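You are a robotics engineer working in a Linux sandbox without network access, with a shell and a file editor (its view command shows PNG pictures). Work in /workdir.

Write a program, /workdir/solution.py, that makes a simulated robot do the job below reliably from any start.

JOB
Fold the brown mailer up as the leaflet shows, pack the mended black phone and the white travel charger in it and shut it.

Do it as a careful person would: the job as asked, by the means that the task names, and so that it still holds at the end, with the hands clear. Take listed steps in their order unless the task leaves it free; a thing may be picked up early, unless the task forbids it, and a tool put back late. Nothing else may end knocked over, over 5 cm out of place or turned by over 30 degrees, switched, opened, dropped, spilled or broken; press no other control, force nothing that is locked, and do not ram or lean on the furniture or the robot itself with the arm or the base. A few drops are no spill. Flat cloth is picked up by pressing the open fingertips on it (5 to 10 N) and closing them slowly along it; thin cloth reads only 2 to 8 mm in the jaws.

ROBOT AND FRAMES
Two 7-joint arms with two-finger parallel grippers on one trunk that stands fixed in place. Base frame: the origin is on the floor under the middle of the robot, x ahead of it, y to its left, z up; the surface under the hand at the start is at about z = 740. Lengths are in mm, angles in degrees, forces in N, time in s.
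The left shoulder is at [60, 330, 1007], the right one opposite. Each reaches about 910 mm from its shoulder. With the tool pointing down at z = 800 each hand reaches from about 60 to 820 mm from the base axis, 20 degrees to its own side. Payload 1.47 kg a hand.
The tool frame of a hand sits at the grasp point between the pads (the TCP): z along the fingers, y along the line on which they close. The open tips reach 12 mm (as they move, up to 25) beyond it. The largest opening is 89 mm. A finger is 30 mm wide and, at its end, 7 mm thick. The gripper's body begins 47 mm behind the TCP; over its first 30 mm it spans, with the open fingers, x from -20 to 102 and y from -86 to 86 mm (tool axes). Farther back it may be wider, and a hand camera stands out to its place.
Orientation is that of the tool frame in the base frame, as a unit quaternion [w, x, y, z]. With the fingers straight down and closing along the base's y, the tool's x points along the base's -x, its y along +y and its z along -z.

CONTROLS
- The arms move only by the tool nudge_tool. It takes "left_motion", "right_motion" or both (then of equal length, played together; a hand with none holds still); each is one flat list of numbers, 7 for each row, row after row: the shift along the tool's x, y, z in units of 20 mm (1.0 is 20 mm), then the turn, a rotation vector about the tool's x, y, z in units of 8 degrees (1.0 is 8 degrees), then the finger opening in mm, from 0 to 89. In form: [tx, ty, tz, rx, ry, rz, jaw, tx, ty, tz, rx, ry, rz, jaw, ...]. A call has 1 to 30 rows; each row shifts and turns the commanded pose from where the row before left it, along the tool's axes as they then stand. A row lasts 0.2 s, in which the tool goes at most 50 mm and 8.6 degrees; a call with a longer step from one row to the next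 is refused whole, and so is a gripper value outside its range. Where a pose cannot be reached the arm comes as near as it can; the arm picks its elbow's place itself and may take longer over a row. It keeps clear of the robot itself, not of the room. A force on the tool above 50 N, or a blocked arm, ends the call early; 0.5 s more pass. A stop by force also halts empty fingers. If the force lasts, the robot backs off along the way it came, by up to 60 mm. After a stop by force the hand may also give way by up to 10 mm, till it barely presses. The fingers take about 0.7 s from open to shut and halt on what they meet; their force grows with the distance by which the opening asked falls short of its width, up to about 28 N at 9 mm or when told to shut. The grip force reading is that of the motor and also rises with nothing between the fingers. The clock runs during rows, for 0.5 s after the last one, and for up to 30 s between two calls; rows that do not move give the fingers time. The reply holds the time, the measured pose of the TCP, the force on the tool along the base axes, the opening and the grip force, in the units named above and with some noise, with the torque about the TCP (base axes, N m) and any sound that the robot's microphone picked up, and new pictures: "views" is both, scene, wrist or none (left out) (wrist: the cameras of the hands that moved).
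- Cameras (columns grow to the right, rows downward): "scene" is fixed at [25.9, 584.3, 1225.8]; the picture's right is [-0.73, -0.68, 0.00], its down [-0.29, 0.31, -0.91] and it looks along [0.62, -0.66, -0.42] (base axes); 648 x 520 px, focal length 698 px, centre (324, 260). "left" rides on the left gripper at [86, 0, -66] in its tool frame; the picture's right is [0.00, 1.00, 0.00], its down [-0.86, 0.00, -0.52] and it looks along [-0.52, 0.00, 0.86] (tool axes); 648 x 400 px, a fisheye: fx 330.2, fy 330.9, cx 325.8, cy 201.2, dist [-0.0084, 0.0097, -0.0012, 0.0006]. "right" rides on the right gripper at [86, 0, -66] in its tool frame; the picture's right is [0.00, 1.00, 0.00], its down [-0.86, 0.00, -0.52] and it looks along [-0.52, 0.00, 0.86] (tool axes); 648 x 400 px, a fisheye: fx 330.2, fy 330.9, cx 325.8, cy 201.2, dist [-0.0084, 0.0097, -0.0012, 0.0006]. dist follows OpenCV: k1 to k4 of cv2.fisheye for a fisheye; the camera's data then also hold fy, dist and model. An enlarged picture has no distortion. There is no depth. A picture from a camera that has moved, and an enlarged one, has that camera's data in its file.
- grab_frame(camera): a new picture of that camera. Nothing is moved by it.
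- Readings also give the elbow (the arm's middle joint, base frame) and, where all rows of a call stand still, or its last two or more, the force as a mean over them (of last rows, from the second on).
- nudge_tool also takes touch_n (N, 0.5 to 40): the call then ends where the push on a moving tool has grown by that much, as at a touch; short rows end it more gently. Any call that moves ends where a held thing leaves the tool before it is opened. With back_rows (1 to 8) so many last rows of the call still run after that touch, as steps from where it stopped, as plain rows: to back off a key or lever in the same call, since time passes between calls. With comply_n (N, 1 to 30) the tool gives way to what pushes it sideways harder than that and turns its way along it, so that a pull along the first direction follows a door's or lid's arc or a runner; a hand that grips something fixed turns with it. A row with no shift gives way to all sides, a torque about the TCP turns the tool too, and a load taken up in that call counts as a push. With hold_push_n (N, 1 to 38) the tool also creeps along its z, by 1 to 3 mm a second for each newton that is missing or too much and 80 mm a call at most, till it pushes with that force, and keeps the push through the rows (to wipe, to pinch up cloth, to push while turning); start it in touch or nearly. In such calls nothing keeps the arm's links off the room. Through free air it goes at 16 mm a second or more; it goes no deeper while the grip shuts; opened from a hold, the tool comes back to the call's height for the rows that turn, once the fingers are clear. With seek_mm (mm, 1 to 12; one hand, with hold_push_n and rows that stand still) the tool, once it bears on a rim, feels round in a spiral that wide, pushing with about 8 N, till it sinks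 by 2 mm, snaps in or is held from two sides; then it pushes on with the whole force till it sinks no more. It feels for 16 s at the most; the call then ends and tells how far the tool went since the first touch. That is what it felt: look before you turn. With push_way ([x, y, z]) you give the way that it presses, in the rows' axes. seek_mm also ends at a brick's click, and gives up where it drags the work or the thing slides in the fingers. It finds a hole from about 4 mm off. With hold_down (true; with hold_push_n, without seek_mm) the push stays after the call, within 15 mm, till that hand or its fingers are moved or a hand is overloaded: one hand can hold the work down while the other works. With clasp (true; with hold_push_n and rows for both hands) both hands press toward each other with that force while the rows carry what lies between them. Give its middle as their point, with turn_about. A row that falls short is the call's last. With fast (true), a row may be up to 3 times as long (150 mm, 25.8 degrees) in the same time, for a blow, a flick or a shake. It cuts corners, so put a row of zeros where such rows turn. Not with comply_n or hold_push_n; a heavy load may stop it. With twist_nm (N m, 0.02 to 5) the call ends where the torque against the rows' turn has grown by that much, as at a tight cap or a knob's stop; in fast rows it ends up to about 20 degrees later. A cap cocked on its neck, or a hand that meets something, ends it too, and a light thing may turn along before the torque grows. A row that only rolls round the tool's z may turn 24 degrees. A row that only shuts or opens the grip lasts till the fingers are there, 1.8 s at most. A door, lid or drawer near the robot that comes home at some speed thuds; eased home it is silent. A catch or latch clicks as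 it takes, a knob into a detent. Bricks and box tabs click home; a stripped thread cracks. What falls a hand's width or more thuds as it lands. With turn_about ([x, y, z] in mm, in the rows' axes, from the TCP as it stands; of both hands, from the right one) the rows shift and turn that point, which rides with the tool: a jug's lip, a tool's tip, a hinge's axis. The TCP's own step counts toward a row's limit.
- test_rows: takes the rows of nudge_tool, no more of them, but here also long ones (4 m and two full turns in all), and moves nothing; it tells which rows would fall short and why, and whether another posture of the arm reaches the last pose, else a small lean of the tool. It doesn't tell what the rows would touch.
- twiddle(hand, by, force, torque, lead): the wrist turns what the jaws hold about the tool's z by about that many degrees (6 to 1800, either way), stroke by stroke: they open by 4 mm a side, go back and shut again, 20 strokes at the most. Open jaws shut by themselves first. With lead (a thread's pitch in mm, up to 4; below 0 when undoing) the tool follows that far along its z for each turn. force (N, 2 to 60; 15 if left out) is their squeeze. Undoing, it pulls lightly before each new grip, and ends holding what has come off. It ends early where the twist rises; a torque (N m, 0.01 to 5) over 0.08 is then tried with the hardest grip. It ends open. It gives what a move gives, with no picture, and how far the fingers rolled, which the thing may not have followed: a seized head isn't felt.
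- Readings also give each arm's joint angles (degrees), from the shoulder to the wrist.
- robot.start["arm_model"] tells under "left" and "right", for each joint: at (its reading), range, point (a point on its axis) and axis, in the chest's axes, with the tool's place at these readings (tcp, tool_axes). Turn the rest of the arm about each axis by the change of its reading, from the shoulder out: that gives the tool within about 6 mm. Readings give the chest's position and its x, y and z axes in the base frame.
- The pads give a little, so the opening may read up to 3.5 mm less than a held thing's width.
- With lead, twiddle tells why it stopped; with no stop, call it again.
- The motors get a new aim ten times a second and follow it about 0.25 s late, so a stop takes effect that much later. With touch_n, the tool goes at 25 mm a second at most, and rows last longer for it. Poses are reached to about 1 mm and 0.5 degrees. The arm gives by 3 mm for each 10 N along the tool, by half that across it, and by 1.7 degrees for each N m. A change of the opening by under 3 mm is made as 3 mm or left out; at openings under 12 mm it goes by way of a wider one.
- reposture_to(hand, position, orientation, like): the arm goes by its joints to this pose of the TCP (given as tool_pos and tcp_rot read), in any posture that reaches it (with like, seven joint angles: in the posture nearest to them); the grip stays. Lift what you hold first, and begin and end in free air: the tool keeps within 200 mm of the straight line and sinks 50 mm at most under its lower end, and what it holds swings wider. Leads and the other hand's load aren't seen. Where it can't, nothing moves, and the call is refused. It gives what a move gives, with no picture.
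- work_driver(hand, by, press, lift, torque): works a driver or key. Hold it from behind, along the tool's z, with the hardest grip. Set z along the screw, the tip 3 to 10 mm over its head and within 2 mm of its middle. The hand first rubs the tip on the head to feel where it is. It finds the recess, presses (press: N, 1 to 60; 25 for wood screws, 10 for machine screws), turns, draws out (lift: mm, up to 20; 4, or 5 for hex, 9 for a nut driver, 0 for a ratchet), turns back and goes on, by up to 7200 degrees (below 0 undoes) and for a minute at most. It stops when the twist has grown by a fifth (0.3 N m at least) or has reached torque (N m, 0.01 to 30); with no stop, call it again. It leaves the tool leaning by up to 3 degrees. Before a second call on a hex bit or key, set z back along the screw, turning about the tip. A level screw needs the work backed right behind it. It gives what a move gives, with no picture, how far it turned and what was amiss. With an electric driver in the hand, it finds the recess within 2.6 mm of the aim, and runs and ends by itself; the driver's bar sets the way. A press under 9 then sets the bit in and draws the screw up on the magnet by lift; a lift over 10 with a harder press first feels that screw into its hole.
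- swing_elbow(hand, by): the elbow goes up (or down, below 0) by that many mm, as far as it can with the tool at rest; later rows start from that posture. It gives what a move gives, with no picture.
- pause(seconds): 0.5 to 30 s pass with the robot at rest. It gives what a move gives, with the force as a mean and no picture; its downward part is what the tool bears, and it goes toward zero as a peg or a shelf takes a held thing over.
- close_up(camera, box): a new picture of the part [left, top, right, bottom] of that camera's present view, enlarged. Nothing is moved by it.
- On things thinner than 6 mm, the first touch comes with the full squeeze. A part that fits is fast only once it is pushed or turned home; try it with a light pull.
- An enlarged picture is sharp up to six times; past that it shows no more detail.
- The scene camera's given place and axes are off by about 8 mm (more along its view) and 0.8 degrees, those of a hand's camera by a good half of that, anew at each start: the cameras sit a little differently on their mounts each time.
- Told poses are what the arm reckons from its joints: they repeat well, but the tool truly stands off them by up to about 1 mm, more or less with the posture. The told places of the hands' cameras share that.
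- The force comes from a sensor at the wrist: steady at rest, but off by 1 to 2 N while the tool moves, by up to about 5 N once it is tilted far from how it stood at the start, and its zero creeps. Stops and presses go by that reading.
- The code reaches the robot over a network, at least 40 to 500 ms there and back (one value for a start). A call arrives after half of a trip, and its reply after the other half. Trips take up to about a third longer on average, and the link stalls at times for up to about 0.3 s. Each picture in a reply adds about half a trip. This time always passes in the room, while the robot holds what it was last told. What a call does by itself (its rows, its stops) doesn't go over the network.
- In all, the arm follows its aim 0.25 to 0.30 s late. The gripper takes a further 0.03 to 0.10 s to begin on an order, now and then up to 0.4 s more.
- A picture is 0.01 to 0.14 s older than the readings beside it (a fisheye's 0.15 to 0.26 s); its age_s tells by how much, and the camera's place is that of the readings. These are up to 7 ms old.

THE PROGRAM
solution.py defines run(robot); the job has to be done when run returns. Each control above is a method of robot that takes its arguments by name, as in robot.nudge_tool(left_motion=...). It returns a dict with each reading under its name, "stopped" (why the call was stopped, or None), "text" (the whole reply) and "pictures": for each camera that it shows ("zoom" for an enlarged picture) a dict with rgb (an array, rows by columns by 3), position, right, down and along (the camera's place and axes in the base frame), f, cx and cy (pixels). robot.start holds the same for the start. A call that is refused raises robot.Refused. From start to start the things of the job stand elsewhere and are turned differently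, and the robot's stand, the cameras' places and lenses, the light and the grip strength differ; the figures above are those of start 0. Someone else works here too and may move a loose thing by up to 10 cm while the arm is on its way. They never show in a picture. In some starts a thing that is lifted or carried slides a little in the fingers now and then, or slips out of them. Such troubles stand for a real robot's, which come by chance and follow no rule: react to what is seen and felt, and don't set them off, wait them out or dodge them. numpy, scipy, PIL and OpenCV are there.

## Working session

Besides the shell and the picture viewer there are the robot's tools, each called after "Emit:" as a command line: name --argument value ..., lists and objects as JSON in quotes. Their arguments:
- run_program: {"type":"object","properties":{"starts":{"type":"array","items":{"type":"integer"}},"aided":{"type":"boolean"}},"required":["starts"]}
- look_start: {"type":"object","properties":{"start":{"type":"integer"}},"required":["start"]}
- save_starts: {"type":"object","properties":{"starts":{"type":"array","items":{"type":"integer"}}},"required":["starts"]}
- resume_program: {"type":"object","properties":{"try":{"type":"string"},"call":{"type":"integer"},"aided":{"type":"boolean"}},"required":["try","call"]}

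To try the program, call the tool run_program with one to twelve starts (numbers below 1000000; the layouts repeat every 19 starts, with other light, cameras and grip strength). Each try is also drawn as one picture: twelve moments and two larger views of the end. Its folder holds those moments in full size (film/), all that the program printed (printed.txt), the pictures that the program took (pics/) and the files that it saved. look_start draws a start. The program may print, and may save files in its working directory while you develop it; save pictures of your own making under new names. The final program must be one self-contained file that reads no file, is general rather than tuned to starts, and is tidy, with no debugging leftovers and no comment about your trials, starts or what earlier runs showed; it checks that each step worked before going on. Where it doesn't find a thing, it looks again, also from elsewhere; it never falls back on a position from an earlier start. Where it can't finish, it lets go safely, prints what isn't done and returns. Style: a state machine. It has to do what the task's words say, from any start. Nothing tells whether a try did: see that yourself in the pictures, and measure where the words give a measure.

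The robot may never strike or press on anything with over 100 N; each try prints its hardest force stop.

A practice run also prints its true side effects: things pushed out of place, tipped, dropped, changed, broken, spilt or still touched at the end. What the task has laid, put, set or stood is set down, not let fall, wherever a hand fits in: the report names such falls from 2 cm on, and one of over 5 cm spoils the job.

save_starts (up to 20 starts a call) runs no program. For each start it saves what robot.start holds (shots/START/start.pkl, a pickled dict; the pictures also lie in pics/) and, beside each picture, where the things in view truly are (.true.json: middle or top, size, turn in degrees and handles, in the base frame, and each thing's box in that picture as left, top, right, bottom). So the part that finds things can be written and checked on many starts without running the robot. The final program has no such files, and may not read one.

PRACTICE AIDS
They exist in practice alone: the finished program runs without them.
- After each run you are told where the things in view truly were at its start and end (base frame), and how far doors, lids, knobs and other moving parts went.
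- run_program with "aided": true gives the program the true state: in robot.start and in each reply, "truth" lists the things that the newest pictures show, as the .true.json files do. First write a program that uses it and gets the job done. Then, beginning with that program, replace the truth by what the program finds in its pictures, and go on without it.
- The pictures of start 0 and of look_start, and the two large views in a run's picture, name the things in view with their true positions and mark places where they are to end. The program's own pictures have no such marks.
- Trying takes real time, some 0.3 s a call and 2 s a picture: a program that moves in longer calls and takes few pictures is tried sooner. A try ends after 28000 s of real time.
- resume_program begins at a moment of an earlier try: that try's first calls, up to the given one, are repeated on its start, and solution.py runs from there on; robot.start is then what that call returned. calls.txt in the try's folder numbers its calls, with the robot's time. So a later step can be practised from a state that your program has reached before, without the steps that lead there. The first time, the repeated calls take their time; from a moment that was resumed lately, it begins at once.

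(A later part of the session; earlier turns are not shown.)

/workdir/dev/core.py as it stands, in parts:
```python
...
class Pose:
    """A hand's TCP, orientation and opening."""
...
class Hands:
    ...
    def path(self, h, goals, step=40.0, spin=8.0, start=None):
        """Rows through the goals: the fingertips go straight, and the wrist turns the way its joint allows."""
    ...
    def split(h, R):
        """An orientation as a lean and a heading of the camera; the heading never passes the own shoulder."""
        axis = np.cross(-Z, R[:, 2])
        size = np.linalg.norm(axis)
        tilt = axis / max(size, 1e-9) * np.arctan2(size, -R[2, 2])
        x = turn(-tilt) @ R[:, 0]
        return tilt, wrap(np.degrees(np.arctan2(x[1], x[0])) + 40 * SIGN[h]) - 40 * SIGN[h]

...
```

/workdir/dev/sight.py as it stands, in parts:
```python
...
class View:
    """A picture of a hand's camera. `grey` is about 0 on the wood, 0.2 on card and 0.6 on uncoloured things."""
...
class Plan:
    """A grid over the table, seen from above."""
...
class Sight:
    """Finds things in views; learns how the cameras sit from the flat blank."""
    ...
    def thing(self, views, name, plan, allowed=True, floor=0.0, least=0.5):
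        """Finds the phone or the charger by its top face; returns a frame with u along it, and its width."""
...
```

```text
truly, parts that move: brown mailer left inner wall turns from 90 (shut) to 0 (open) degrees: -0 at the start, -0 to 107.2 on the way, 87.8 at the end; brown mailer left wall top turns from 90 (shut) to 0 (open) degrees: -0 at the start, -1 to 99.3 on the way, 91.5 at the end; brown mailer left outer wall turns from 90 (shut) to 0 (open) degrees: -0 at the start, -0 to 90.4 on the way, 89.5 at the end; brown mailer left back ear turns from 90 (shut) to 0 (open) degrees: 0 at the start, -61.8 to 152 on the way, 89.5 at the end; brown mailer right back ear turns from 90 (shut) to 0 (open) degrees: 0 at the start, -61.8 to 148.6 on the way, 89.5 at the end; brown mailer left front ear turns from 90 (shut) to 0 (open) degrees: -0 at the start, -8 to 151.6 on the way, 89.4 at the end; brown mailer right outer wall turns from 90 (shut) to 0 (open) degrees: -0 at the start, -0 to 90.4 on the way, 89.5 at the end; brown mailer right lid wing turns from 90 (shut) to 0 (open) degrees: 0 at the start, -0.3 to 156.5 on the way, 89.8 at the end
The mailer is folded, packed and shut.

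start 103: the program ran to its end; ended at 941 s after 388 calls; force stops 0; side effects: none; picture: runs/071_start103/film.png
truly, at the start (base frame, mm): brown mailer middle [420.0, -37.0, 741.0], turned -80.0 degrees; mended black phone middle [440.0, -324.0, 748.0], turned -110.0 degrees; brown mailer inside top [424.0, -37.0, 743.0], turned -80.0 degrees; white travel charger middle [423.0, 257.0, 751.0], turned 77.0 degrees; brown mailer right inner wall middle [452.0, -220.0, 741.0], turned to -0.0 degrees (shut 90.0, open 0.0); brown mailer right wall top middle [446.0, -188.0, 741.0], turned to -0.0 degrees (shut 90.0, open 0.0); brown mailer right front ear middle [359.0, -157.0, 741.0], turned to -0.0 degrees (shut 90.0, open 0.0); brown mailer right outer wall middle [441.0, -155.0, 741.0], turned to -0.0 degrees (shut 90.0, open 0.0); brown mailer left wall top middle [394.0, 113.0, 741.0], turned to -0.0 degrees (shut 90.0, open 0.0); brown mailer left inner wall middle [388.0, 146.0, 741.0], turned to -0.0 degrees (shut 90.0, open 0.0); brown mailer left outer wall middle [400.0, 80.0, 741.0], turned to -0.0 degrees (shut 90.0, open 0.0); brown mailer left front ear middle [322.0, 55.0, 741.0], turned to -0.0 degrees (shut 90.0, open 0.0); brown mailer left back ear middle [481.0, 82.0, 741.0], turned to 0.0 degrees (shut 90.0, open 0.0); brown mailer right back ear middle [518.0, -130.0, 741.0], turned to 0.0 degrees (shut 90.0, open 0.0); brown mailer front wall middle [340.0, -51.0, 741.0], turned to 0.0 degrees (shut 90.0, open 0.0); brown mailer back wall middle [501.0, -23.0, 741.0], turned to -0.0 degrees (shut 90.0, open 0.0)
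truly, at the end (base frame, mm): brown mailer left wall top middle [466.0, -54.0, 803.0], turned to 88.7 degrees (shut 90.0, open 0.0); brown mailer right wall top middle [467.0, 117.0, 803.0], turned to 88.4 degrees (shut 90.0, open 0.0); brown mailer left lid wing middle [465.0, -45.0, 778.0], turned to 91.6 degrees (shut 90.0, open 0.0); brown mailer right lid wing middle [465.0, 109.0, 778.0], turned to 89.0 degrees (shut 90.0, open 0.0); brown mailer left outer wall middle [466.0, -57.0, 772.0], turned to 89.5 degrees (shut 90.0, open 0.0); brown mailer left inner wall middle [466.0, -50.0, 773.0], turned to 90.6 degrees (shut 90.0, open 0.0); brown mailer right outer wall middle [467.0, 120.0, 772.0], turned to 89.5 degrees (shut 90.0, open 0.0); brown mailer right inner wall middle [467.0, 113.0, 773.0], turned to 90.9 degrees (shut 90.0, open 0.0); brown mailer lid middle [466.0, 32.0, 800.0], turned to 91.4 degrees (shut 90.0, open 0.0); brown mailer front wall middle [518.0, 32.0, 772.0], turned to 89.2 degrees (shut 90.0, open 0.0); brown mailer tuck flap middle [515.0, 32.0, 771.0], turned to 88.2 degrees (shut 90.0, open 0.0); brown mailer back wall middle [416.0, 32.0, 772.0], turned to 91.2 degrees (shut 90.0, open 0.0); mailer leaflet middle [843.0, -69.0, 873.0], turned -110.0 degrees
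truly, parts that move: brown mailer right inner wall turns from 90 (shut) to 0 (open) degrees: -0 at the start, -0 to 109 on the way, 90.9 at the end; brown mailer right wall top turns from 90 (shut) to 0 (open) degrees: -0 at the start, -0.6 to 91.7 on the way, 88.4 at the end; brown mailer right front ear turns from 90 (shut) to 0 (open) degrees: -0 at the start, -8.3 to 152.7 on the way, 89.4 at the end; brown mailer right outer wall turns from 90 (shut) to 0 (open) degrees: -0 at the start, -0 to 90.3 on the way, 89.5 at the end; brown mailer left wall top turns from 90 (shut) to 0 (open) degrees: -0 at the start, -0.6 to 99.2 on the way, 88.7 at the end; brown mailer left inner wall turns from 90 (shut) to 0 (open) degrees: -0 at the start, -0 to 107.3 on the way, 90.6 at the end; brown mailer left outer wall turns from 90 (shut) to 0 (open) degrees: -0 at the start, -0 to 90.4 on the way, 89.5 at the end; brown mailer left front ear turns from 90 (shut) to 0 (open) degrees: -0 at the start, -8.3 to 155.8 on the way, 89.4 at the end
clear_area: the fingers missed the phone
The mailer is folded, packed and shut.

start 104: the program ran to its end; ended at 757 s after 372 calls; force stops 0; side effects: none; picture: runs/071_start104/film.png
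truly, at the start (base frame, mm): brown mailer middle [524.0, -167.0, 741.0], turned -10.0 degrees; mended black phone middle [513.0, -404.0, 748.0], turned -62.0 degrees; brown mailer inside top [524.0, -163.0, 743.0], turned -10.0 degrees; white travel charger middle [605.0, 227.0, 751.0], turned -30.0 degrees; brown mailer front wall middle [509.0, -248.0, 741.0], turned to 0.0 degrees (shut 90.0, open 0.0); brown mailer left front ear middle [404.0, -227.0, 741.0], turned to -0.0 degrees (shut 90.0, open 0.0); brown mailer right front ear middle [615.0, -266.0, 741.0], turned to -0.0 degrees (shut 90.0, open 0.0); brown mailer left lid wing middle [455.0, 10.0, 741.0], turned to 0.0 degrees (shut 90.0, open 0.0); brown mailer left back ear middle [432.0, -69.0, 741.0], turned to 0.0 degrees (shut 90.0, open 0.0); brown mailer left outer wall middle [407.0, -146.0, 741.0], turned to -0.0 degrees (shut 90.0, open 0.0); brown mailer right outer wall middle [641.0, -189.0, 741.0], turned to -0.0 degrees (shut 90.0, open 0.0); brown mailer lid middle [553.0, -8.0, 741.0], turned to -0.0 degrees (shut 90.0, open 0.0); brown mailer tuck flap middle [566.0, 68.0, 741.0], turned to -0.0 degrees (shut 90.0, open 0.0); brown mailer left wall top middle [373.0, -140.0, 741.0], turned to -0.0 degrees (shut 90.0, open 0.0); brown mailer left inner wall middle [341.0, -134.0, 741.0], turned to -0.0 degrees (shut 90.0, open 0.0); brown mailer right wall top middle [674.0, -195.0, 741.0], turned to -0.0 degrees (shut 90.0, open 0.0)
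truly, at the end (base frame, mm): brown mailer right wall top middle [475.0, 115.0, 802.0], turned to 90.8 degrees (shut 90.0, open 0.0); brown mailer left wall top middle [476.0, -56.0, 803.0], turned to 90.2 degrees (shut 90.0, open 0.0); brown mailer right lid wing middle [473.0, 107.0, 778.0], turned to 89.8 degrees (shut 90.0, open 0.0); brown mailer left lid wing middle [474.0, -48.0, 778.0], turned to 89.9 degrees (shut 90.0, open 0.0); brown mailer right outer wall middle [475.0, 118.0, 772.0], turned to 89.5 degrees (shut 90.0, open 0.0); brown mailer left outer wall middle [476.0, -59.0, 772.0], turned to 89.5 degrees (shut 90.0, open 0.0); brown mailer right inner wall middle [475.0, 111.0, 773.0], turned to 88.5 degrees (shut 90.0, open 0.0); brown mailer left inner wall middle [476.0, -52.0, 773.0], turned to 89.1 degrees (shut 90.0, open 0.0); brown mailer lid middle [475.0, 30.0, 800.0], turned to 91.4 degrees (shut 90.0, open 0.0); brown mailer front wall middle [527.0, 30.0, 772.0], turned to 89.2 degrees (shut 90.0, open 0.0); brown mailer tuck flap middle [524.0, 30.0, 771.0], turned to 88.2 degrees (shut 90.0, open 0.0); brown mailer back wall middle [424.0, 29.0, 772.0], turned to 91.2 degrees (shut 90.0, open 0.0); mailer leaflet middle [935.0, -45.0, 873.0], turned -85.0 degrees
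truly, parts that move: brown mailer front wall turns from 90 (shut) to 0 (open) degrees: 0 at the start, 0 to 138.7 on the way, 89.2 at the end; brown mailer left front ear turns from 90 (shut) to 0 (open) degrees: -0 at the start, -9.2 to 158.1 on the way, 89.4 at the end; brown mailer right front ear turns from 90 (shut) to 0 (open) degrees: -0 at the start, -9.2 to 155.3 on the way, 89.4 at the end; brown mailer left lid wing turns from 90 (shut) to 0 (open) degrees: 0 at the start, 0 to 157.9 on the way, 89.9 at the end; brown mailer left back ear turns from 90 (shut) to 0 (open) degrees: 0 at the start, -61.4 to 149.7 on the way, 89.5 at the end; brown mailer left outer wall turns from 90 (shut) to 0 (open) degrees: -0 at the start, -0 to 90.3 on the way, 89.5 at the end; brown mailer right outer wall turns from 90 (shut) to 0 (open) degrees: -0 at the start, -0 to 90.3 on the way, 89.5 at the end; brown mailer lid turns from 90 (shut) to 0 (open) degrees: -0 at the start, -29.6 to 91.4 on the way, 91.4 at the end
The mailer is folded, packed and shut.

start 105: the program ran to its end; ended at 782 s after 334 calls; force stops 0; side effects: none; picture: runs/071_start105/film.png
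truly, at the start (base frame, mm): brown mailer middle [529.0, -62.0, 741.0], turned -34.0 degrees; mended black phone middle [606.0, -263.0, 748.0], turned 126.0 degrees; brown mailer inside top [531.0, -58.0, 743.0], turned -34.0 degrees; white travel charger middle [539.0, 268.0, 751.0], turned -99.0 degrees; brown mailer left lid wing middle [539.0, 129.0, 741.0], turned to 0.0 degrees (shut 90.0, open 0.0); brown mailer left back ear middle [485.0, 66.0, 741.0], turned to 0.0 degrees (shut 90.0, open 0.0); brown mailer left inner wall middle [375.0, 43.0, 741.0], turned to -0.0 degrees (shut 90.0, open 0.0); brown mailer left wall top middle [403.0, 25.0, 741.0], turned to -0.0 degrees (shut 90.0, open 0.0); brown mailer left outer wall middle [430.0, 6.0, 741.0], turned to -0.0 degrees (shut 90.0, open 0.0); brown mailer front wall middle [482.0, -129.0, 741.0], turned to 0.0 degrees (shut 90.0, open 0.0); brown mailer lid middle [620.0, 72.0, 741.0], turned to -0.0 degrees (shut 90.0, open 0.0); brown mailer back wall middle [575.0, 6.0, 741.0], turned to -0.0 degrees (shut 90.0, open 0.0); brown mailer left front ear middle [394.0, -67.0, 741.0], turned to -0.0 degrees (shut 90.0, open 0.0); brown mailer tuck flap middle [664.0, 136.0, 741.0], turned to -0.0 degrees (shut 90.0, open 0.0); brown mailer right front ear middle [572.0, -189.0, 741.0], turned to -0.0 degrees (shut 90.0, open 0.0); brown mailer right outer wall middle [627.0, -129.0, 741.0], turned to -0.0 degrees (shut 90.0, open 0.0)
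truly, at the end (base frame, mm): brown mailer middle [466.0, 32.0, 741.0], turned 91.0 degrees; mended black phone middle [469.0, 29.0, 751.0], turned 1.0 degrees; brown mailer inside top [462.0, 32.0, 743.0], turned 91.0 degrees; white travel charger middle [544.0, 270.0, 751.0], turned -119.0 degrees; brown mailer left lid wing middle [403.0, -67.0, 851.0], turned to 0.6 degrees (shut 90.0, open 0.0); brown mailer right lid wing middle [401.0, 131.0, 851.0], turned to 0.7 degrees (shut 90.0, open 0.0); brown mailer left wall top middle [467.0, -53.0, 803.0], turned to 88.9 degrees (shut 90.0, open 0.0); brown mailer right wall top middle [465.0, 118.0, 802.0], turned to 90.5 degrees (shut 90.0, open 0.0); brown mailer tuck flap middle [395.0, 32.0, 926.0], turned to 22.5 degrees (shut 90.0, open 0.0); brown mailer left front ear middle [496.0, -53.0, 771.0], turned to 89.4 degrees (shut 90.0, open 0.0); brown mailer left outer wall middle [467.0, -56.0, 772.0], turned to 89.5 degrees (shut 90.0, open 0.0); brown mailer right outer wall middle [465.0, 121.0, 772.0], turned to 89.5 degrees (shut 90.0, open 0.0); brown mailer left inner wall middle [467.0, -49.0, 773.0], turned to 90.5 degrees (shut 90.0, open 0.0); brown mailer right inner wall middle [465.0, 114.0, 773.0], turned to 88.8 degrees (shut 90.0, open 0.0); brown mailer lid middle [402.0, 32.0, 851.0], turned to -12.1 degrees (shut 90.0, open 0.0); brown mailer front wall middle [518.0, 33.0, 772.0], turned to 89.1 degrees (shut 90.0, open 0.0)
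truly, parts that move: brown mailer left lid wing turns from 90 (shut) to 0 (open) degrees: 0 at the start, 0 to 0.8 on the way, 0.6 at the end; brown mailer left back ear turns from 90 (shut) to 0 (open) degrees: 0 at the start, -54.8 to 150 on the way, 89.4 at the end; brown mailer left inner wall turns from 90 (shut) to 0 (open) degrees: -0 at the start, -0 to 108.6 on the way, 90.5 at the end; brown mailer left wall top turns from 90 (shut) to 0 (open) degrees: -0 at the start, -0.5 to 99 on the way, 88.9 at the end; brown mailer left outer wall turns from 90 (shut) to 0 (open) degrees: -0 at the start, -0 to 90.2 on the way, 89.5 at the end; brown mailer front wall turns from 90 (shut) to 0 (open) degrees: 0 at the start, 0 to 138.2 on the way, 89.1 at the end; brown mailer lid turns from 90 (shut) to 0 (open) degrees: -0 at the start, -25.6 to 10.4 on the way, -12.1 at the end; brown mailer back wall turns from 90 (shut) to 0 (open) degrees: -0 at the start, -0 to 153.8 on the way, 88.9 at the end
pack_charger: a pose is out of reach
pack_charger: a pose is out of reach
pack_charger: a pose is out of reach
pack_charger: a pose is out of reach
pack_charger: a pose is out of reach
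Not done: pack charger, and the steps after it.

start 106: the program ran to its end; ended at 768 s after 385 calls; force stops 0; side effects: none; picture: runs/071_start106/film.png
truly, at the start (base frame, mm): brown mailer middle [493.0, -6.0, 741.0], turned -90.0 degrees; mended black phone middle [528.0, -349.0, 748.0], turned -25.0 degrees; brown mailer inside top [497.0, -6.0, 743.0], turned -90.0 degrees; white travel charger middle [544.0, 284.0, 751.0], turned 104.0 degrees; brown mailer right back ear middle [573.0, -113.0, 741.0], turned to 0.0 degrees (shut 90.0, open 0.0); brown mailer right inner wall middle [492.0, -191.0, 741.0], turned to -0.0 degrees (shut 90.0, open 0.0); brown mailer right wall top middle [492.0, -158.0, 741.0], turned to -0.0 degrees (shut 90.0, open 0.0); brown mailer right outer wall middle [492.0, -125.0, 741.0], turned to -0.0 degrees (shut 90.0, open 0.0); brown mailer right lid wing middle [655.0, -106.0, 741.0], turned to 0.0 degrees (shut 90.0, open 0.0); brown mailer left inner wall middle [494.0, 180.0, 741.0], turned to -0.0 degrees (shut 90.0, open 0.0); brown mailer left wall top middle [494.0, 147.0, 741.0], turned to -0.0 degrees (shut 90.0, open 0.0); brown mailer left front ear middle [413.0, 102.0, 741.0], turned to -0.0 degrees (shut 90.0, open 0.0); brown mailer right front ear middle [412.0, -113.0, 741.0], turned to -0.0 degrees (shut 90.0, open 0.0); brown mailer back wall middle [575.0, -6.0, 741.0], turned to -0.0 degrees (shut 90.0, open 0.0); brown mailer left outer wall middle [494.0, 114.0, 741.0], turned to -0.0 degrees (shut 90.0, open 0.0); brown mailer lid middle [655.0, -6.0, 741.0], turned to -0.0 degrees (shut 90.0, open 0.0)
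truly, at the end (base frame, mm): brown mailer middle [481.0, 32.0, 741.0], turned 92.0 degrees; brown mailer left wall top middle [484.0, -54.0, 803.0], turned to 89.5 degrees (shut 90.0, open 0.0); brown mailer right wall top middle [477.0, 117.0, 803.0], turned to 86.5 degrees (shut 90.0, open 0.0); brown mailer left lid wing middle [483.0, -45.0, 778.0], turned to 90.7 degrees (shut 90.0, open 0.0); brown mailer right lid wing middle [477.0, 108.0, 778.0], turned to 91.2 degrees (shut 90.0, open 0.0); brown mailer left outer wall middle [484.0, -57.0, 772.0], turned to 89.5 degrees (shut 90.0, open 0.0); brown mailer right outer wall middle [477.0, 120.0, 772.0], turned to 89.6 degrees (shut 90.0, open 0.0); brown mailer left inner wall middle [484.0, -50.0, 773.0], turned to 89.8 degrees (shut 90.0, open 0.0); brown mailer right inner wall middle [478.0, 113.0, 773.0], turned to 92.8 degrees (shut 90.0, open 0.0); brown mailer lid middle [481.0, 32.0, 800.0], turned to 91.4 degrees (shut 90.0, open 0.0); brown mailer front wall middle [533.0, 34.0, 772.0], turned to 89.2 degrees (shut 90.0, open 0.0); brown mailer tuck flap middle [530.0, 34.0, 771.0], turned to 88.2 degrees (shut 90.0, open 0.0); brown mailer back wall middle [430.0, 30.0, 772.0], turned to 91.2 degrees (shut 90.0, open 0.0); mailer leaflet middle [918.0, -60.0, 873.0], turned -74.0 degrees
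truly, parts that move: brown mailer right back ear turns from 90 (shut) to 0 (open) degrees: 0 at the start, -51.4 to 147.3 on the way, 89.5 at the end; brown mailer right inner wall turns from 90 (shut) to 0 (open) degrees: -0 at the start, -0 to 109.6 on the way, 92.8 at the end; brown mailer right wall top turns from 90 (shut) to 0 (open) degrees: -0 at the start, -0.5 to 92.6 on the way, 86.5 at the end; brown mailer right outer wall turns from 90 (shut) to 0 (open) degrees: -0 at the start, -0 to 90.3 on the way, 89.6 at the end; brown mailer right lid wing turns from 90 (shut) to 0 (open) degrees: 0 at the start, -0.8 to 158 on the way, 91.2 at the end; brown mailer left inner wall turns from 90 (shut) to 0 (open) degrees: -0 at the start, -0 to 109 on the way, 89.8 at the end; brown mailer left wall top turns from 90 (shut) to 0 (open) degrees: -0 at the start, -0.5 to 99.1 on the way, 89.5 at the end; brown mailer left front ear turns from 90 (shut) to 0 (open) degrees: -0 at the start, -8.9 to 154.4 on the way, 89.4 at the end
The mailer is folded, packed and shut.

start 107: the program ran to its end; ended at 902 s after 373 calls; force stops 0; side effects: none; picture: runs/071_start107/film.png
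truly, at the start (base frame, mm): brown mailer middle [464.0, 143.0, 741.0], turned -74.0 degrees; mended black phone middle [466.0, -193.0, 748.0], turned 63.0 degrees; brown mailer inside top [468.0, 144.0, 743.0], turned -74.0 degrees; white travel charger middle [508.0, 418.0, 751.0], turned 82.0 degrees; brown mailer right wall top middle [507.0, -4.0, 741.0], turned to -0.0 degrees (shut 90.0, open 0.0); brown mailer right inner wall middle [516.0, -35.0, 741.0], turned to -0.0 degrees (shut 90.0, open 0.0); brown mailer right front ear middle [417.0, 18.0, 741.0], turned to -0.0 degrees (shut 90.0, open 0.0); brown mailer right outer wall middle [497.0, 29.0, 741.0], turned to -0.0 degrees (shut 90.0, open 0.0); brown mailer right back ear middle [572.0, 62.0, 741.0], turned to 0.0 degrees (shut 90.0, open 0.0); brown mailer left inner wall middle [413.0, 322.0, 741.0], turned to -0.0 degrees (shut 90.0, open 0.0); brown mailer left wall top middle [422.0, 290.0, 741.0], turned to -0.0 degrees (shut 90.0, open 0.0); brown mailer front wall middle [386.0, 120.0, 741.0], turned to 0.0 degrees (shut 90.0, open 0.0); brown mailer left outer wall middle [431.0, 258.0, 741.0], turned to -0.0 degrees (shut 90.0, open 0.0); brown mailer left back ear middle [512.0, 269.0, 741.0], turned to 0.0 degrees (shut 90.0, open 0.0); brown mailer left lid wing middle [593.0, 284.0, 741.0], turned to 0.0 degrees (shut 90.0, open 0.0); brown mailer back wall middle [543.0, 166.0, 741.0], turned to -0.0 degrees (shut 90.0, open 0.0)
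truly, at the end (base frame, mm): brown mailer right wall top middle [470.0, 117.0, 803.0], turned to 88.8 degrees (shut 90.0, open 0.0); brown mailer left wall top middle [467.0, -54.0, 802.0], turned to 91.4 degrees (shut 90.0, open 0.0); brown mailer right lid wing middle [469.0, 108.0, 778.0], turned to 90.8 degrees (shut 90.0, open 0.0); brown mailer left lid wing middle [466.0, -45.0, 778.0], turned to 91.8 degrees (shut 90.0, open 0.0); brown mailer right outer wall middle [470.0, 120.0, 772.0], turned to 89.5 degrees (shut 90.0, open 0.0); brown mailer left outer wall middle [467.0, -57.0, 772.0], turned to 89.5 degrees (shut 90.0, open 0.0); brown mailer right inner wall middle [470.0, 113.0, 773.0], turned to 90.5 degrees (shut 90.0, open 0.0); brown mailer left inner wall middle [467.0, -50.0, 773.0], turned to 87.9 degrees (shut 90.0, open 0.0); brown mailer lid middle [468.0, 32.0, 800.0], turned to 91.4 degrees (shut 90.0, open 0.0); brown mailer front wall middle [521.0, 31.0, 772.0], turned to 89.2 degrees (shut 90.0, open 0.0); brown mailer tuck flap middle [518.0, 31.0, 771.0], turned to 88.2 degrees (shut 90.0, open 0.0); brown mailer back wall middle [418.0, 33.0, 772.0], turned to 91.2 degrees (shut 90.0, open 0.0); mailer leaflet middle [874.0, -18.0, 873.0], turned -104.0 degrees
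truly, parts that move: brown mailer right wall top turns from 90 (shut) to 0 (open) degrees: -0 at the start, -0 to 93.4 on the way, 88.8 at the end; brown mailer right inner wall turns from 90 (shut) to 0 (open) degrees: -0 at the start, -0.1 to 109.6 on the way, 90.5 at the end; brown mailer right front ear turns from 90 (shut) to 0 (open) degrees: -0 at the start, -11.2 to 154 on the way, 89.4 at the end; brown mailer right outer wall turns from 90 (shut) to 0 (open) degrees: -0 at the start, -0 to 90.3 on the way, 89.5 at the end; brown mailer right back ear turns from 90 (shut) to 0 (open) degrees: 0 at the start, -50.9 to 149.7 on the way, 89.5 at the end; brown mailer left inner wall turns from 90 (shut) to 0 (open) degrees: -0 at the start, -0 to 108.5 on the way, 87.9 at the end; brown mailer left wall top turns from 90 (shut) to 0 (open) degrees: -0 at the start, -0 to 99.2 on the way, 91.4 at the end; brown mailer front wall turns from 90 (shut) to 0 (open) degrees: 0 at the start, 0 to 139.5 on the way, 89.2 at the end
The mailer is folded, packed and shut.

start 108: the program ran to its end; ended at 832 s after 404 calls; force stops 0; side effects: none; picture: runs/071_start108/film.png
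truly, at the start (base frame, mm): brown mailer middle [561.0, 35.0, 741.0], turned -54.0 degrees; mended black phone middle [539.0, -347.0, 748.0], turned 18.0 degrees; brown mailer inside top [564.0, 38.0, 743.0], turned -54.0 degrees; white travel charger middle [627.0, 337.0, 751.0], turned -92.0 degrees; brown mailer right front ear middle [559.0, -99.0, 741.0], turned to -0.0 degrees (shut 90.0, open 0.0); brown mailer right inner wall middle [670.0, -115.0, 741.0], turned to -0.0 degrees (shut 90.0, open 0.0); brown mailer right wall top middle [651.0, -88.0, 741.0], turned to -0.0 degrees (shut 90.0, open 0.0); brown mailer right outer wall middle [631.0, -61.0, 741.0], turned to -0.0 degrees (shut 90.0, open 0.0); brown mailer left inner wall middle [451.0, 185.0, 741.0], turned to -0.0 degrees (shut 90.0, open 0.0); brown mailer left wall top middle [470.0, 159.0, 741.0], turned to -0.0 degrees (shut 90.0, open 0.0); brown mailer front wall middle [495.0, -13.0, 741.0], turned to 0.0 degrees (shut 90.0, open 0.0); brown mailer left outer wall middle [490.0, 131.0, 741.0], turned to -0.0 degrees (shut 90.0, open 0.0); brown mailer left front ear middle [432.0, 74.0, 741.0], turned to -0.0 degrees (shut 90.0, open 0.0); brown mailer left back ear middle [562.0, 170.0, 741.0], turned to 0.0 degrees (shut 90.0, open 0.0); brown mailer right back ear middle [689.0, -4.0, 741.0], turned to 0.0 degrees (shut 90.0, open 0.0); brown mailer left lid wing middle [633.0, 211.0, 741.0], turned to 0.0 degrees (shut 90.0, open 0.0)
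truly, at the end (base frame, mm): brown mailer left wall top middle [469.0, -55.0, 802.0], turned to 91.7 degrees (shut 90.0, open 0.0); brown mailer right wall top middle [468.0, 116.0, 803.0], turned to 89.8 degrees (shut 90.0, open 0.0); brown mailer left lid wing middle [468.0, -46.0, 778.0], turned to 91.3 degrees (shut 90.0, open 0.0); brown mailer right lid wing middle [467.0, 108.0, 778.0], turned to 89.8 degrees (shut 90.0, open 0.0); brown mailer left outer wall middle [469.0, -58.0, 772.0], turned to 89.5 degrees (shut 90.0, open 0.0); brown mailer right outer wall middle [468.0, 119.0, 772.0], turned to 89.5 degrees (shut 90.0, open 0.0); brown mailer left inner wall middle [469.0, -51.0, 773.0], turned to 87.6 degrees (shut 90.0, open 0.0); brown mailer right inner wall middle [468.0, 112.0, 773.0], turned to 89.5 degrees (shut 90.0, open 0.0); brown mailer lid middle [468.0, 31.0, 800.0], turned to 91.4 degrees (shut 90.0, open 0.0); brown mailer front wall middle [520.0, 31.0, 772.0], turned to 89.2 degrees (shut 90.0, open 0.0); brown mailer tuck flap middle [517.0, 31.0, 771.0], turned to 88.2 degrees (shut 90.0, open 0.0); brown mailer back wall middle [418.0, 30.0, 772.0], turned to 91.2 degrees (shut 90.0, open 0.0)
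truly, parts that move: brown mailer right front ear turns from 90 (shut) to 0 (open) degrees: -0 at the start, -13 to 152.7 on the way, 89.4 at the end; brown mailer right inner wall turns from 90 (shut) to 0 (open) degrees: -0 at the start, -0 to 108.6 on the way, 89.5 at the end; brown mailer right wall top turns from 90 (shut) to 0 (open) degrees: -0 at the start, -0 to 99.1 on the way, 89.8 at the end; brown mailer right outer wall turns from 90 (shut) to 0 (open) degrees: -0 at the start, -0 to 90.4 on the way, 89.5 at the end; brown mailer left inner wall turns from 90 (shut) to 0 (open) degrees: -0 at the start, -0 to 108.5 on the way, 87.6 at the end; brown mailer left wall top turns from 90 (shut) to 0 (open) degrees: -0 at the start, -0.5 to 99.2 on the way, 91.7 at the end; brown mailer front wall turns from 90 (shut) to 0 (open) degrees: 0 at the start, 0 to 140.4 on the way, 89.2 at the end; brown mailer left outer wall turns from 90 (shut) to 0 (open) degrees: -0 at the start, -0 to 90.4 on the way, 89.5 at the end
The mailer is folded, packed and shut.

start 109: the program ran to its end; ended at 831 s after 393 calls; force stops 0; side effects: none; picture: runs/071_start109/film.png
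truly, at the start (base frame, mm): brown mailer middle [595.0, 40.0, 741.0], turned -161.0 degrees; mended black phone middle [589.0, -314.0, 748.0], turned -120.0 degrees; brown mailer inside top [596.0, 36.0, 743.0], turned -161.0 degrees; white travel charger middle [631.0, 315.0, 751.0], turned -160.0 degrees; brown mailer right lid wing middle [554.0, -146.0, 741.0], turned to 0.0 degrees (shut 90.0, open 0.0); brown mailer right back ear middle [520.0, -71.0, 741.0], turned to 0.0 degrees (shut 90.0, open 0.0); brown mailer front wall middle [568.0, 117.0, 741.0], turned to 0.0 degrees (shut 90.0, open 0.0); brown mailer right front ear middle [467.0, 81.0, 741.0], turned to -0.0 degrees (shut 90.0, open 0.0); brown mailer right inner wall middle [419.0, -21.0, 741.0], turned to -0.0 degrees (shut 90.0, open 0.0); brown mailer right wall top middle [450.0, -10.0, 741.0], turned to -0.0 degrees (shut 90.0, open 0.0); brown mailer lid middle [648.0, -113.0, 741.0], turned to -0.0 degrees (shut 90.0, open 0.0); brown mailer tuck flap middle [673.0, -186.0, 741.0], turned to -0.0 degrees (shut 90.0, open 0.0); brown mailer right outer wall middle [482.0, 1.0, 741.0], turned to -0.0 degrees (shut 90.0, open 0.0); brown mailer back wall middle [622.0, -38.0, 741.0], turned to -0.0 degrees (shut 90.0, open 0.0); brown mailer left front ear middle [670.0, 151.0, 741.0], turned to -0.0 degrees (shut 90.0, open 0.0); brown mailer left lid wing middle [742.0, -81.0, 741.0], turned to 0.0 degrees (shut 90.0, open 0.0)
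truly, at the end (base frame, mm): brown mailer right wall top middle [481.0, 112.0, 803.0], turned to 88.2 degrees (shut 90.0, open 0.0); brown mailer left wall top middle [481.0, -58.0, 803.0], turned to 88.6 degrees (shut 90.0, open 0.0); brown mailer right lid wing middle [480.0, 104.0, 778.0], turned to 90.1 degrees (shut 90.0, open 0.0); brown mailer left lid wing middle [480.0, -50.0, 778.0], turned to 89.9 degrees (shut 90.0, open 0.0); brown mailer right outer wall middle [481.0, 116.0, 772.0], turned to 89.5 degrees (shut 90.0, open 0.0); brown mailer left outer wall middle [481.0, -61.0, 772.0], turned to 89.5 degrees (shut 90.0, open 0.0); brown mailer right inner wall middle [481.0, 109.0, 773.0], turned to 91.1 degrees (shut 90.0, open 0.0); brown mailer left inner wall middle [481.0, -54.0, 773.0], turned to 90.7 degrees (shut 90.0, open 0.0); brown mailer lid middle [481.0, 27.0, 800.0], turned to 91.4 degrees (shut 90.0, open 0.0); brown mailer front wall middle [533.0, 27.0, 772.0], turned to 89.2 degrees (shut 90.0, open 0.0); brown mailer tuck flap middle [530.0, 27.0, 771.0], turned to 88.2 degrees (shut 90.0, open 0.0); brown mailer back wall middle [430.0, 27.0, 772.0], turned to 91.2 degrees (shut 90.0, open 0.0)
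truly, parts that move: brown mailer right lid wing turns from 90 (shut) to 0 (open) degrees: 0 at the start, -0.1 to 157.9 on the way, 90.1 at the end; brown mailer right back ear turns from 90 (shut) to 0 (open) degrees: 0 at the start, -57 to 151.5 on the way, 89.5 at the end; brown mailer front wall turns from 90 (shut) to 0 (open) degrees: 0 at the start, 0 to 138 on the way, 89.2 at the end; brown mailer right front ear turns from 90 (shut) to 0 (open) degrees: -0 at the start, -8.2 to 156.7 on the way, 89.4 at the end; brown mailer right inner wall turns from 90 (shut) to 0 (open) degrees: -0 at the start, -0 to 108.7 on the way, 91.1 at the end; brown mailer right wall top turns from 90 (shut) to 0 (open) degrees: -0 at the start, -0.5 to 96.7 on the way, 88.2 at the end; brown mailer lid turns from 90 (shut) to 0 (open) degrees: -0 at the start, -26.5 to 91.4 on the way, 91.4 at the end; brown mailer tuck flap turns from 90 (shut) to 0 (open) degrees: -0 at the start, -0 to 141.2 on the way, 88.2 at the end
The mailer is folded, packed and shut.

start 110: the program ran to its end; ended at 758 s after 374 calls; force stops 0; side effects: none; picture: runs/071_start110/film.png
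truly, at the start (base frame, mm): brown mailer middle [554.0, 80.0, 741.0], turned -106.0 degrees; mended black phone middle [534.0, -312.0, 748.0], turned 64.0 degrees; brown mailer inside top [558.0, 79.0, 743.0], turned -106.0 degrees; white travel charger middle [645.0, 345.0, 751.0], turned -6.0 degrees; brown mailer right inner wall middle [504.0, -98.0, 741.0], turned to -0.0 degrees (shut 90.0, open 0.0); brown mailer right wall top middle [513.0, -67.0, 741.0], turned to -0.0 degrees (shut 90.0, open 0.0); brown mailer right back ear middle [603.0, -45.0, 741.0], turned to 0.0 degrees (shut 90.0, open 0.0); brown mailer right lid wing middle [684.0, -59.0, 741.0], turned to 0.0 degrees (shut 90.0, open 0.0); brown mailer right outer wall middle [522.0, -34.0, 741.0], turned to -0.0 degrees (shut 90.0, open 0.0); brown mailer right front ear middle [448.0, -1.0, 741.0], turned to -0.0 degrees (shut 90.0, open 0.0); brown mailer left front ear middle [506.0, 206.0, 741.0], turned to -0.0 degrees (shut 90.0, open 0.0); brown mailer back wall middle [633.0, 58.0, 741.0], turned to -0.0 degrees (shut 90.0, open 0.0); brown mailer lid middle [711.0, 36.0, 741.0], turned to -0.0 degrees (shut 90.0, open 0.0); brown mailer front wall middle [476.0, 103.0, 741.0], turned to 0.0 degrees (shut 90.0, open 0.0); mailer leaflet middle [906.0, -75.0, 873.0], turned -110.0 degrees; brown mailer tuck flap middle [785.0, 15.0, 741.0], turned to -0.0 degrees (shut 90.0, open 0.0)
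truly, at the end (base frame, mm): brown mailer middle [470.0, 31.0, 741.0], turned 90.0 degrees; brown mailer right wall top middle [470.0, 116.0, 803.0], turned to 90.0 degrees (shut 90.0, open 0.0); brown mailer left wall top middle [470.0, -55.0, 802.0], turned to 92.4 degrees (shut 90.0, open 0.0); brown mailer right lid wing middle [468.0, 108.0, 778.0], turned to 89.5 degrees (shut 90.0, open 0.0); brown mailer right outer wall middle [470.0, 119.0, 772.0], turned to 89.5 degrees (shut 90.0, open 0.0); brown mailer left lid wing middle [469.0, -46.0, 778.0], turned to 90.9 degrees (shut 90.0, open 0.0); brown mailer right inner wall middle [470.0, 112.0, 773.0], turned to 89.3 degrees (shut 90.0, open 0.0); brown mailer left outer wall middle [470.0, -58.0, 772.0], turned to 89.6 degrees (shut 90.0, open 0.0); brown mailer left inner wall middle [470.0, -51.0, 773.0], turned to 86.9 degrees (shut 90.0, open 0.0); brown mailer lid middle [469.0, 31.0, 800.0], turned to 91.4 degrees (shut 90.0, open 0.0); brown mailer front wall middle [522.0, 31.0, 772.0], turned to 89.2 degrees (shut 90.0, open 0.0); brown mailer tuck flap middle [519.0, 31.0, 771.0], turned to 88.2 degrees (shut 90.0, open 0.0); brown mailer back wall middle [419.0, 30.0, 772.0], turned to 91.2 degrees (shut 90.0, open 0.0); mailer leaflet middle [906.0, -75.0, 873.0], turned -110.0 degrees
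truly, parts that move: brown mailer right inner wall turns from 90 (shut) to 0 (open) degrees: -0 at the start, -0 to 108.6 on the way, 89.3 at the end; brown mailer right wall top turns from 90 (shut) to 0 (open) degrees: -0 at the start, -0.5 to 97.8 on the way, 90 at the end; brown mailer right back ear turns from 90 (shut) to 0 (open) degrees: 0 at the start, -61.6 to 151.8 on the way, 89.5 at the end; brown mailer right lid wing turns from 90 (shut) to 0 (open) degrees: 0 at the start, -0.2 to 156.7 on the way, 89.5 at the end; brown mailer right outer wall turns from 90 (shut) to 0 (open) degrees: -0 at the start, -0 to 90.4 on the way, 89.5 at the end; brown mailer right front ear turns from 90 (shut) to 0 (open) degrees: -0 at the start, -7.6 to 155 on the way, 89.4 at the end; brown mailer left front ear turns from 90 (shut) to 0 (open) degrees: -0 at the start, -7.6 to 155.9 on the way, 89.4 at the end; brown mailer back wall turns from 90 (shut) to 0 (open) degrees: -0 at the start, -0 to 155.9 on the way, 91.2 at the end
The mailer is folded, packed and shut.

start 111: the program ran to its end; ended at 770 s after 390 calls; force stops 0; side effects: none; picture: runs/071_start111/film.png
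truly, at the start (base frame, mm): brown mailer middle [462.0, -75.0, 741.0], turned -64.0 degrees; mended black phone middle [589.0, -315.0, 748.0], turned -24.0 degrees; brown mailer inside top [466.0, -73.0, 743.0], turned -64.0 degrees; white travel charger middle [571.0, 260.0, 751.0], turned -179.0 degrees; brown mailer right inner wall middle [544.0, -241.0, 741.0], turned to -0.0 degrees (shut 90.0, open 0.0); brown mailer right front ear middle [437.0, -207.0, 741.0], turned to -0.0 degrees (shut 90.0, open 0.0); brown mailer right wall top middle [529.0, -212.0, 741.0], turned to -0.0 degrees (shut 90.0, open 0.0); brown mailer right outer wall middle [514.0, -181.0, 741.0], turned to -0.0 degrees (shut 90.0, open 0.0); brown mailer left inner wall middle [380.0, 92.0, 741.0], turned to -0.0 degrees (shut 90.0, open 0.0); brown mailer left wall top middle [395.0, 63.0, 741.0], turned to -0.0 degrees (shut 90.0, open 0.0); brown mailer left outer wall middle [409.0, 32.0, 741.0], turned to -0.0 degrees (shut 90.0, open 0.0); brown mailer right back ear middle [582.0, -135.0, 741.0], turned to 0.0 degrees (shut 90.0, open 0.0); brown mailer front wall middle [389.0, -111.0, 741.0], turned to 0.0 degrees (shut 90.0, open 0.0); brown mailer left back ear middle [487.0, 57.0, 741.0], turned to 0.0 degrees (shut 90.0, open 0.0); brown mailer left front ear middle [342.0, -14.0, 741.0], turned to -0.0 degrees (shut 90.0, open 0.0); brown mailer left lid wing middle [564.0, 86.0, 741.0], turned to 0.0 degrees (shut 90.0, open 0.0)
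truly, at the end (base frame, mm): brown mailer left wall top middle [474.0, -55.0, 803.0], turned to 89.2 degrees (shut 90.0, open 0.0); brown mailer right wall top middle [468.0, 115.0, 803.0], turned to 89.6 degrees (shut 90.0, open 0.0); brown mailer left lid wing middle [473.0, -47.0, 778.0], turned to 89.7 degrees (shut 90.0, open 0.0); brown mailer right lid wing middle [467.0, 107.0, 778.0], turned to 89.1 degrees (shut 90.0, open 0.0); brown mailer left outer wall middle [475.0, -58.0, 772.0], turned to 89.5 degrees (shut 90.0, open 0.0); brown mailer left inner wall middle [474.0, -51.0, 773.0], turned to 90.1 degrees (shut 90.0, open 0.0); brown mailer right outer wall middle [468.0, 119.0, 772.0], turned to 89.5 degrees (shut 90.0, open 0.0); brown mailer right inner wall middle [468.0, 111.0, 773.0], turned to 89.7 degrees (shut 90.0, open 0.0); brown mailer lid middle [471.0, 30.0, 800.0], turned to 91.4 degrees (shut 90.0, open 0.0); brown mailer front wall middle [523.0, 32.0, 772.0], turned to 89.2 degrees (shut 90.0, open 0.0); brown mailer tuck flap middle [520.0, 32.0, 771.0], turned to 88.2 degrees (shut 90.0, open 0.0); brown mailer back wall middle [420.0, 28.0, 772.0], turned to 91.2 degrees (shut 90.0, open 0.0); mailer leaflet middle [950.0, -74.0, 873.0], turned -84.0 degrees
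truly, parts that move: brown mailer right inner wall turns from 90 (shut) to 0 (open) degrees: -0 at the start, -0 to 108.8 on the way, 89.7 at the end; brown mailer right front ear turns from 90 (shut) to 0 (open) degrees: -0 at the start, -11 to 155.4 on the way, 89.4 at the end; brown mailer right wall top turns from 90 (shut) to 0 (open) degrees: -0 at the start, -0 to 97.2 on the way, 89.6 at the end; brown mailer right outer wall turns from 90 (shut) to 0 (open) degrees: -0 at the start, -0 to 90.4 on the way, 89.5 at the end; brown mailer left inner wall turns from 90 (shut) to 0 (open) degrees: -0 at the start, -0 to 109.5 on the way, 90.1 at the end; brown mailer left wall top turns from 90 (shut) to 0 (open) degrees: -0 at the start, -1.2 to 99.2 on the way, 89.2 at the end; brown mailer left outer wall turns from 90 (shut) to 0 (open) degrees: -0 at the start, -0 to 90.3 on the way, 89.5 at the end; brown mailer right back ear turns from 90 (shut) to 0 (open) degrees: 0 at the start, -51.1 to 150.8 on the way, 89.5 at the end
The mailer is folded, packed and shut.
```

```bash
cd /workdir/runs/071_start105; tail -75 calls.txt | tr '\n' ';'; ls pics | tail -30 | tr '\n' ' '; cd /workdir/dev; sed -n 318,326p steps.py
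```

```text
260 629.9 s nudge_tool;261 631.7 s nudge_tool;262 633.1 s nudge_tool;263 634.5 s nudge_tool;264 636.9 s nudge_tool;265 638.3 s nudge_tool;266 640.8 s nudge_tool;267 641.4 s grab_frame;268 645.7 s nudge_tool;269 648.1 s nudge_tool;270 650.7 s nudge_tool;271 653.5 s reposture_to;272 655.2 s nudge_tool;273 655.7 s grab_frame;274 656.4 s grab_frame;275 660.2 s nudge_tool;276 662.6 s reposture_to;277 664.8 s nudge_tool;278 665.2 s grab_frame;279 667.4 s nudge_tool;280 669.8 s nudge_tool;281 671.0 s nudge_tool;282 673.1 s nudge_tool;283 679.1 s nudge_tool;284 679.5 s grab_frame;285 682.2 s nudge_tool;286 686.6 s nudge_tool;287 690.2 s nudge_tool;288 691.6 s nudge_tool;289 696.2 s nudge_tool;290 698.1 s nudge_tool;291 701.1 s reposture_to;292 703.0 s nudge_tool;293 703.5 s grab_frame;294 704.1 s grab_frame;295 707.6 s nudge_tool;296 710.5 s reposture_to;297 712.2 s nudge_tool;298 713.7 s nudge_tool;299 716.3 s reposture_to;300 718.0 s nudge_tool;301 718.4 s grab_frame;302 719.1 s grab_frame;303 722.6 s nudge_tool;304 725.4 s reposture_to;305 727.5 s nudge_tool;306 729.1 s nudge_tool;307 731.8 s reposture_to;308 733.5 s nudge_tool;309 734.0 s grab_frame;310 734.7 s grab_frame;311 738.3 s nudge_tool;312 741.3 s reposture_to;313 742.9 s nudge_tool;314 744.5 s nudge_tool;315 747.2 s reposture_to;316 748.8 s nudge_tool;317 749.4 s grab_frame;318 750.0 s grab_frame;319 753.4 s nudge_tool;320 756.1 s reposture_to;321 758.3 s nudge_tool;322 759.9 s nudge_tool;323 762.6 s reposture_to;324 764.8 s nudge_tool;325 765.4 s grab_frame;326 766.0 s grab_frame;327 769.3 s nudge_tool;328 772.0 s reposture_to;329 773.6 s nudge_tool;330 775.2 s nudge_tool;331 777.9 s reposture_to;332 780.0 s nudge_tool;333 780.5 s grab_frame;334 781.1 s grab_frame;321_right.json 321_right.png 326_right.json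 326_right.png 332_left.json 332_left.png 342_left.json 342_left.png 343_right.json 343_right.png 350_left.json 350_left.png 351_right.json 351_right.png 358_left.json 358_left.png 359_right.json 359_right.png 367_left.json 367_left.png 368_right.json 368_right.png 375_left.json 375_left.png 376_right.json 376_right.png 384_left.json 384_left.png 385_right.json 385_right.png         for F, corners in shapes:
            cv2.fillConvexPoly(area, self.plan.index(F.world(np.c_[corners, np.zeros(4)]))[:, ::-1].copy(), 1)
        return area > 0

    def hand_for(self, point):
        return "left" if point[1] > self.box.o[1] else "right"

    def grasp_pose(self, h, T, width, z, jaw):
        cam = X if T.way(X) @ rot(Z, 40 * SIGN[h])[:, 0] > 0 else -X
```

View /workdir/runs/071_start105/film.png

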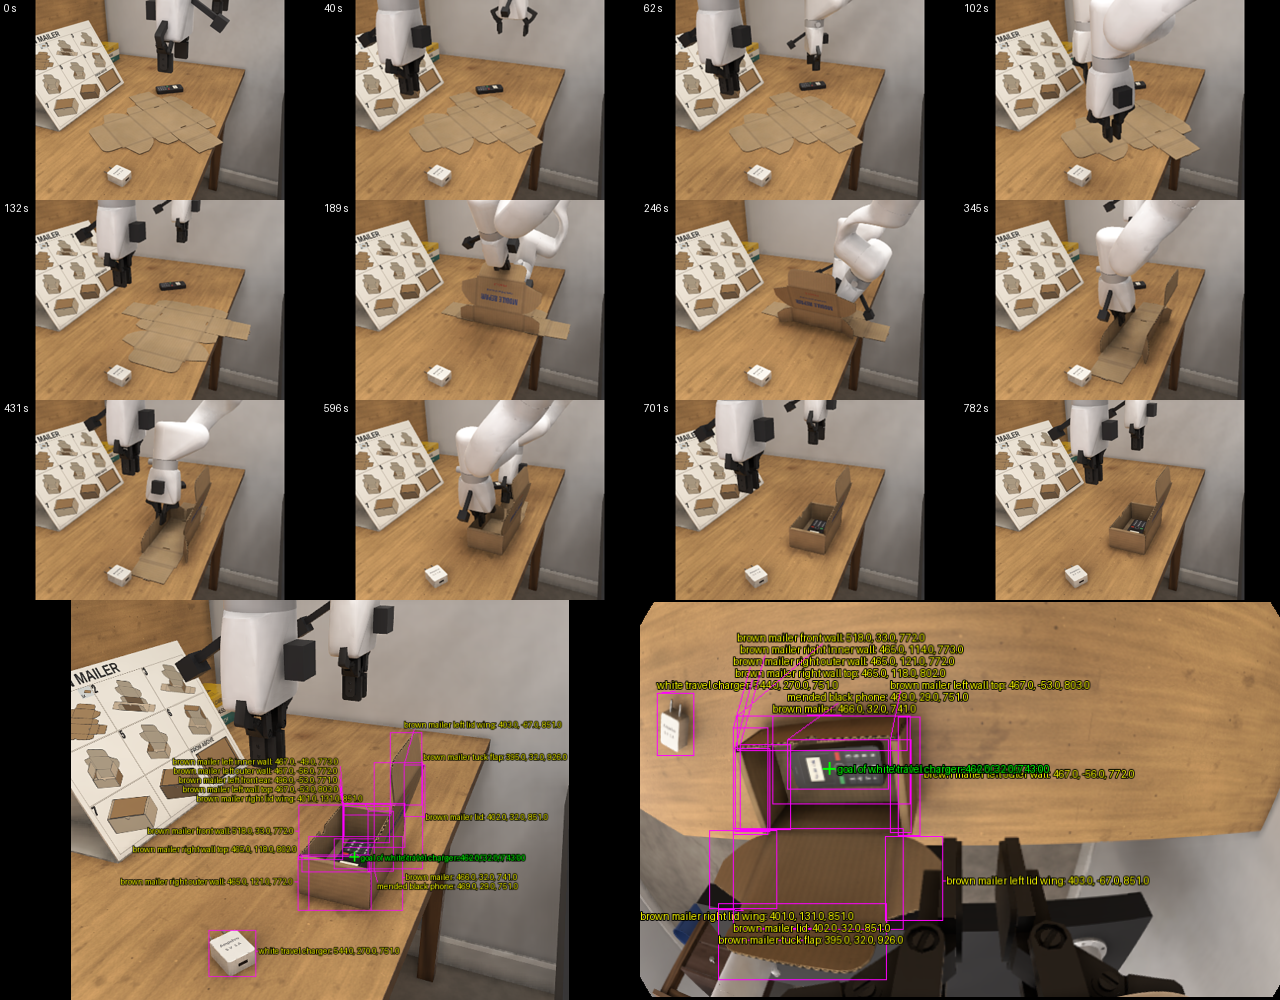

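```bash
cd /workdir/runs/071_start105; ls pics | grep png | tr '\n' ' '; cat pics/350_left.json | head -c 900; cat > /tmp/replay.py <<'E'
import sys,glob,json,numpy as np
from PIL import Image
sys.path.insert(0,'/workdir'); from solution import *
np.set_printoptions(precision=0,suppress=True)
def load(f):
    d=json.load(open(f[:-4]+'.json')); d={k:(np.array(v) if isinstance(v,list) else v) for k,v in d.items()}
    d['rgb']=np.array(Image.open(f).convert('RGB')); return d
def pose(d,jaw=14):
    A=np.array([[0,1,0],[-0.857,0,-0.515],[-0.515,0,0.857]]); W=np.array([d['right'],d['down'],d['along']]); R=W.T@A
    R=Rotation.from_matrix(R).as_matrix()
    return Pose(d['position']-R@(86,0,-66),R,jaw)
def pairs(run):
    fs=[f for f in sorted(glob.glob(f'/workdir/runs/{run}/pics/*.png')) if 'scene' not in f]
    num=lambda f:int(f.split('/')[-1][:3])
    for a,b in zip(fs,fs[1:]):
        if 'left' in a and 'right' in b and num(b)-num(a)==1:
            da,db=load(a),load(b); pa,pb=pose(da),pose(db)
            yield num(a),[View(da,'left',pa,pb),View(db,'right',pb,pa)]
if __name__=='__main__':
    S=Sight(); last=np.array([539,268.])
    for n,views in pairs('071_start105'):
        seen=S.thing(views,'charger',Plan(last-180,last+180,3),least=0.65)
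        if seen: last=seen[0].o[:2]
        print(n, seen and (seen[0].o,seen[0].yaw,seen[1]))
E
python3 /tmp/replay.py
```

```text
000_left.png 000_right.png 000_scene.png 001_left.png 002_right.png 009_left.png 010_right.png 016_left.png 018_right.png 024_right.png 029_right.png 045_left.png 046_right.png 056_left.png 057_right.png 076_left.png 077_right.png 103_left.png 125_left.png 126_right.png 164_left.png 165_right.png 170_left.png 171_right.png 182_right.png 204_right.png 212_left.png 213_right.png 218_left.png 240_left.png 270_left.png 278_left.png 279_right.png 284_right.png 314_right.png 320_left.png 321_right.png 326_right.png 332_left.png 342_left.png 343_right.png 350_left.png 351_right.png 358_left.png 359_right.png 367_left.png 368_right.png 375_left.png 376_right.png 384_left.png 385_right.png {"position": [608.9, 182.3, 1056.0], "right": [0.0013, -1.0, 0.001], "down": [-0.8563, -0.0005, 0.5165], "along": [-0.5165, -0.0016, -0.8563], "f": 330.2, "cx": 325.8, "cy": 201.2, "fy": 330.9, "dist": [-0.0084, 0.0097, -0.0012, 0.0006], "model": "fisheye", "age_s": 0.196}1 (array([527., 268., 740.]), np.float64(169.5), 38)
9 None
45 None
56 None
76 None
125 (array([527., 268., 740.]), np.float64(171.0), 38)
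164 (array([530., 268., 740.]), np.float64(174.0), 38)
170 None
212 (array([527., 271., 740.]), np.float64(169.5), 38)
278 None
320 None
342 None
350 None
358 None
367 None
375 None
384 None
```

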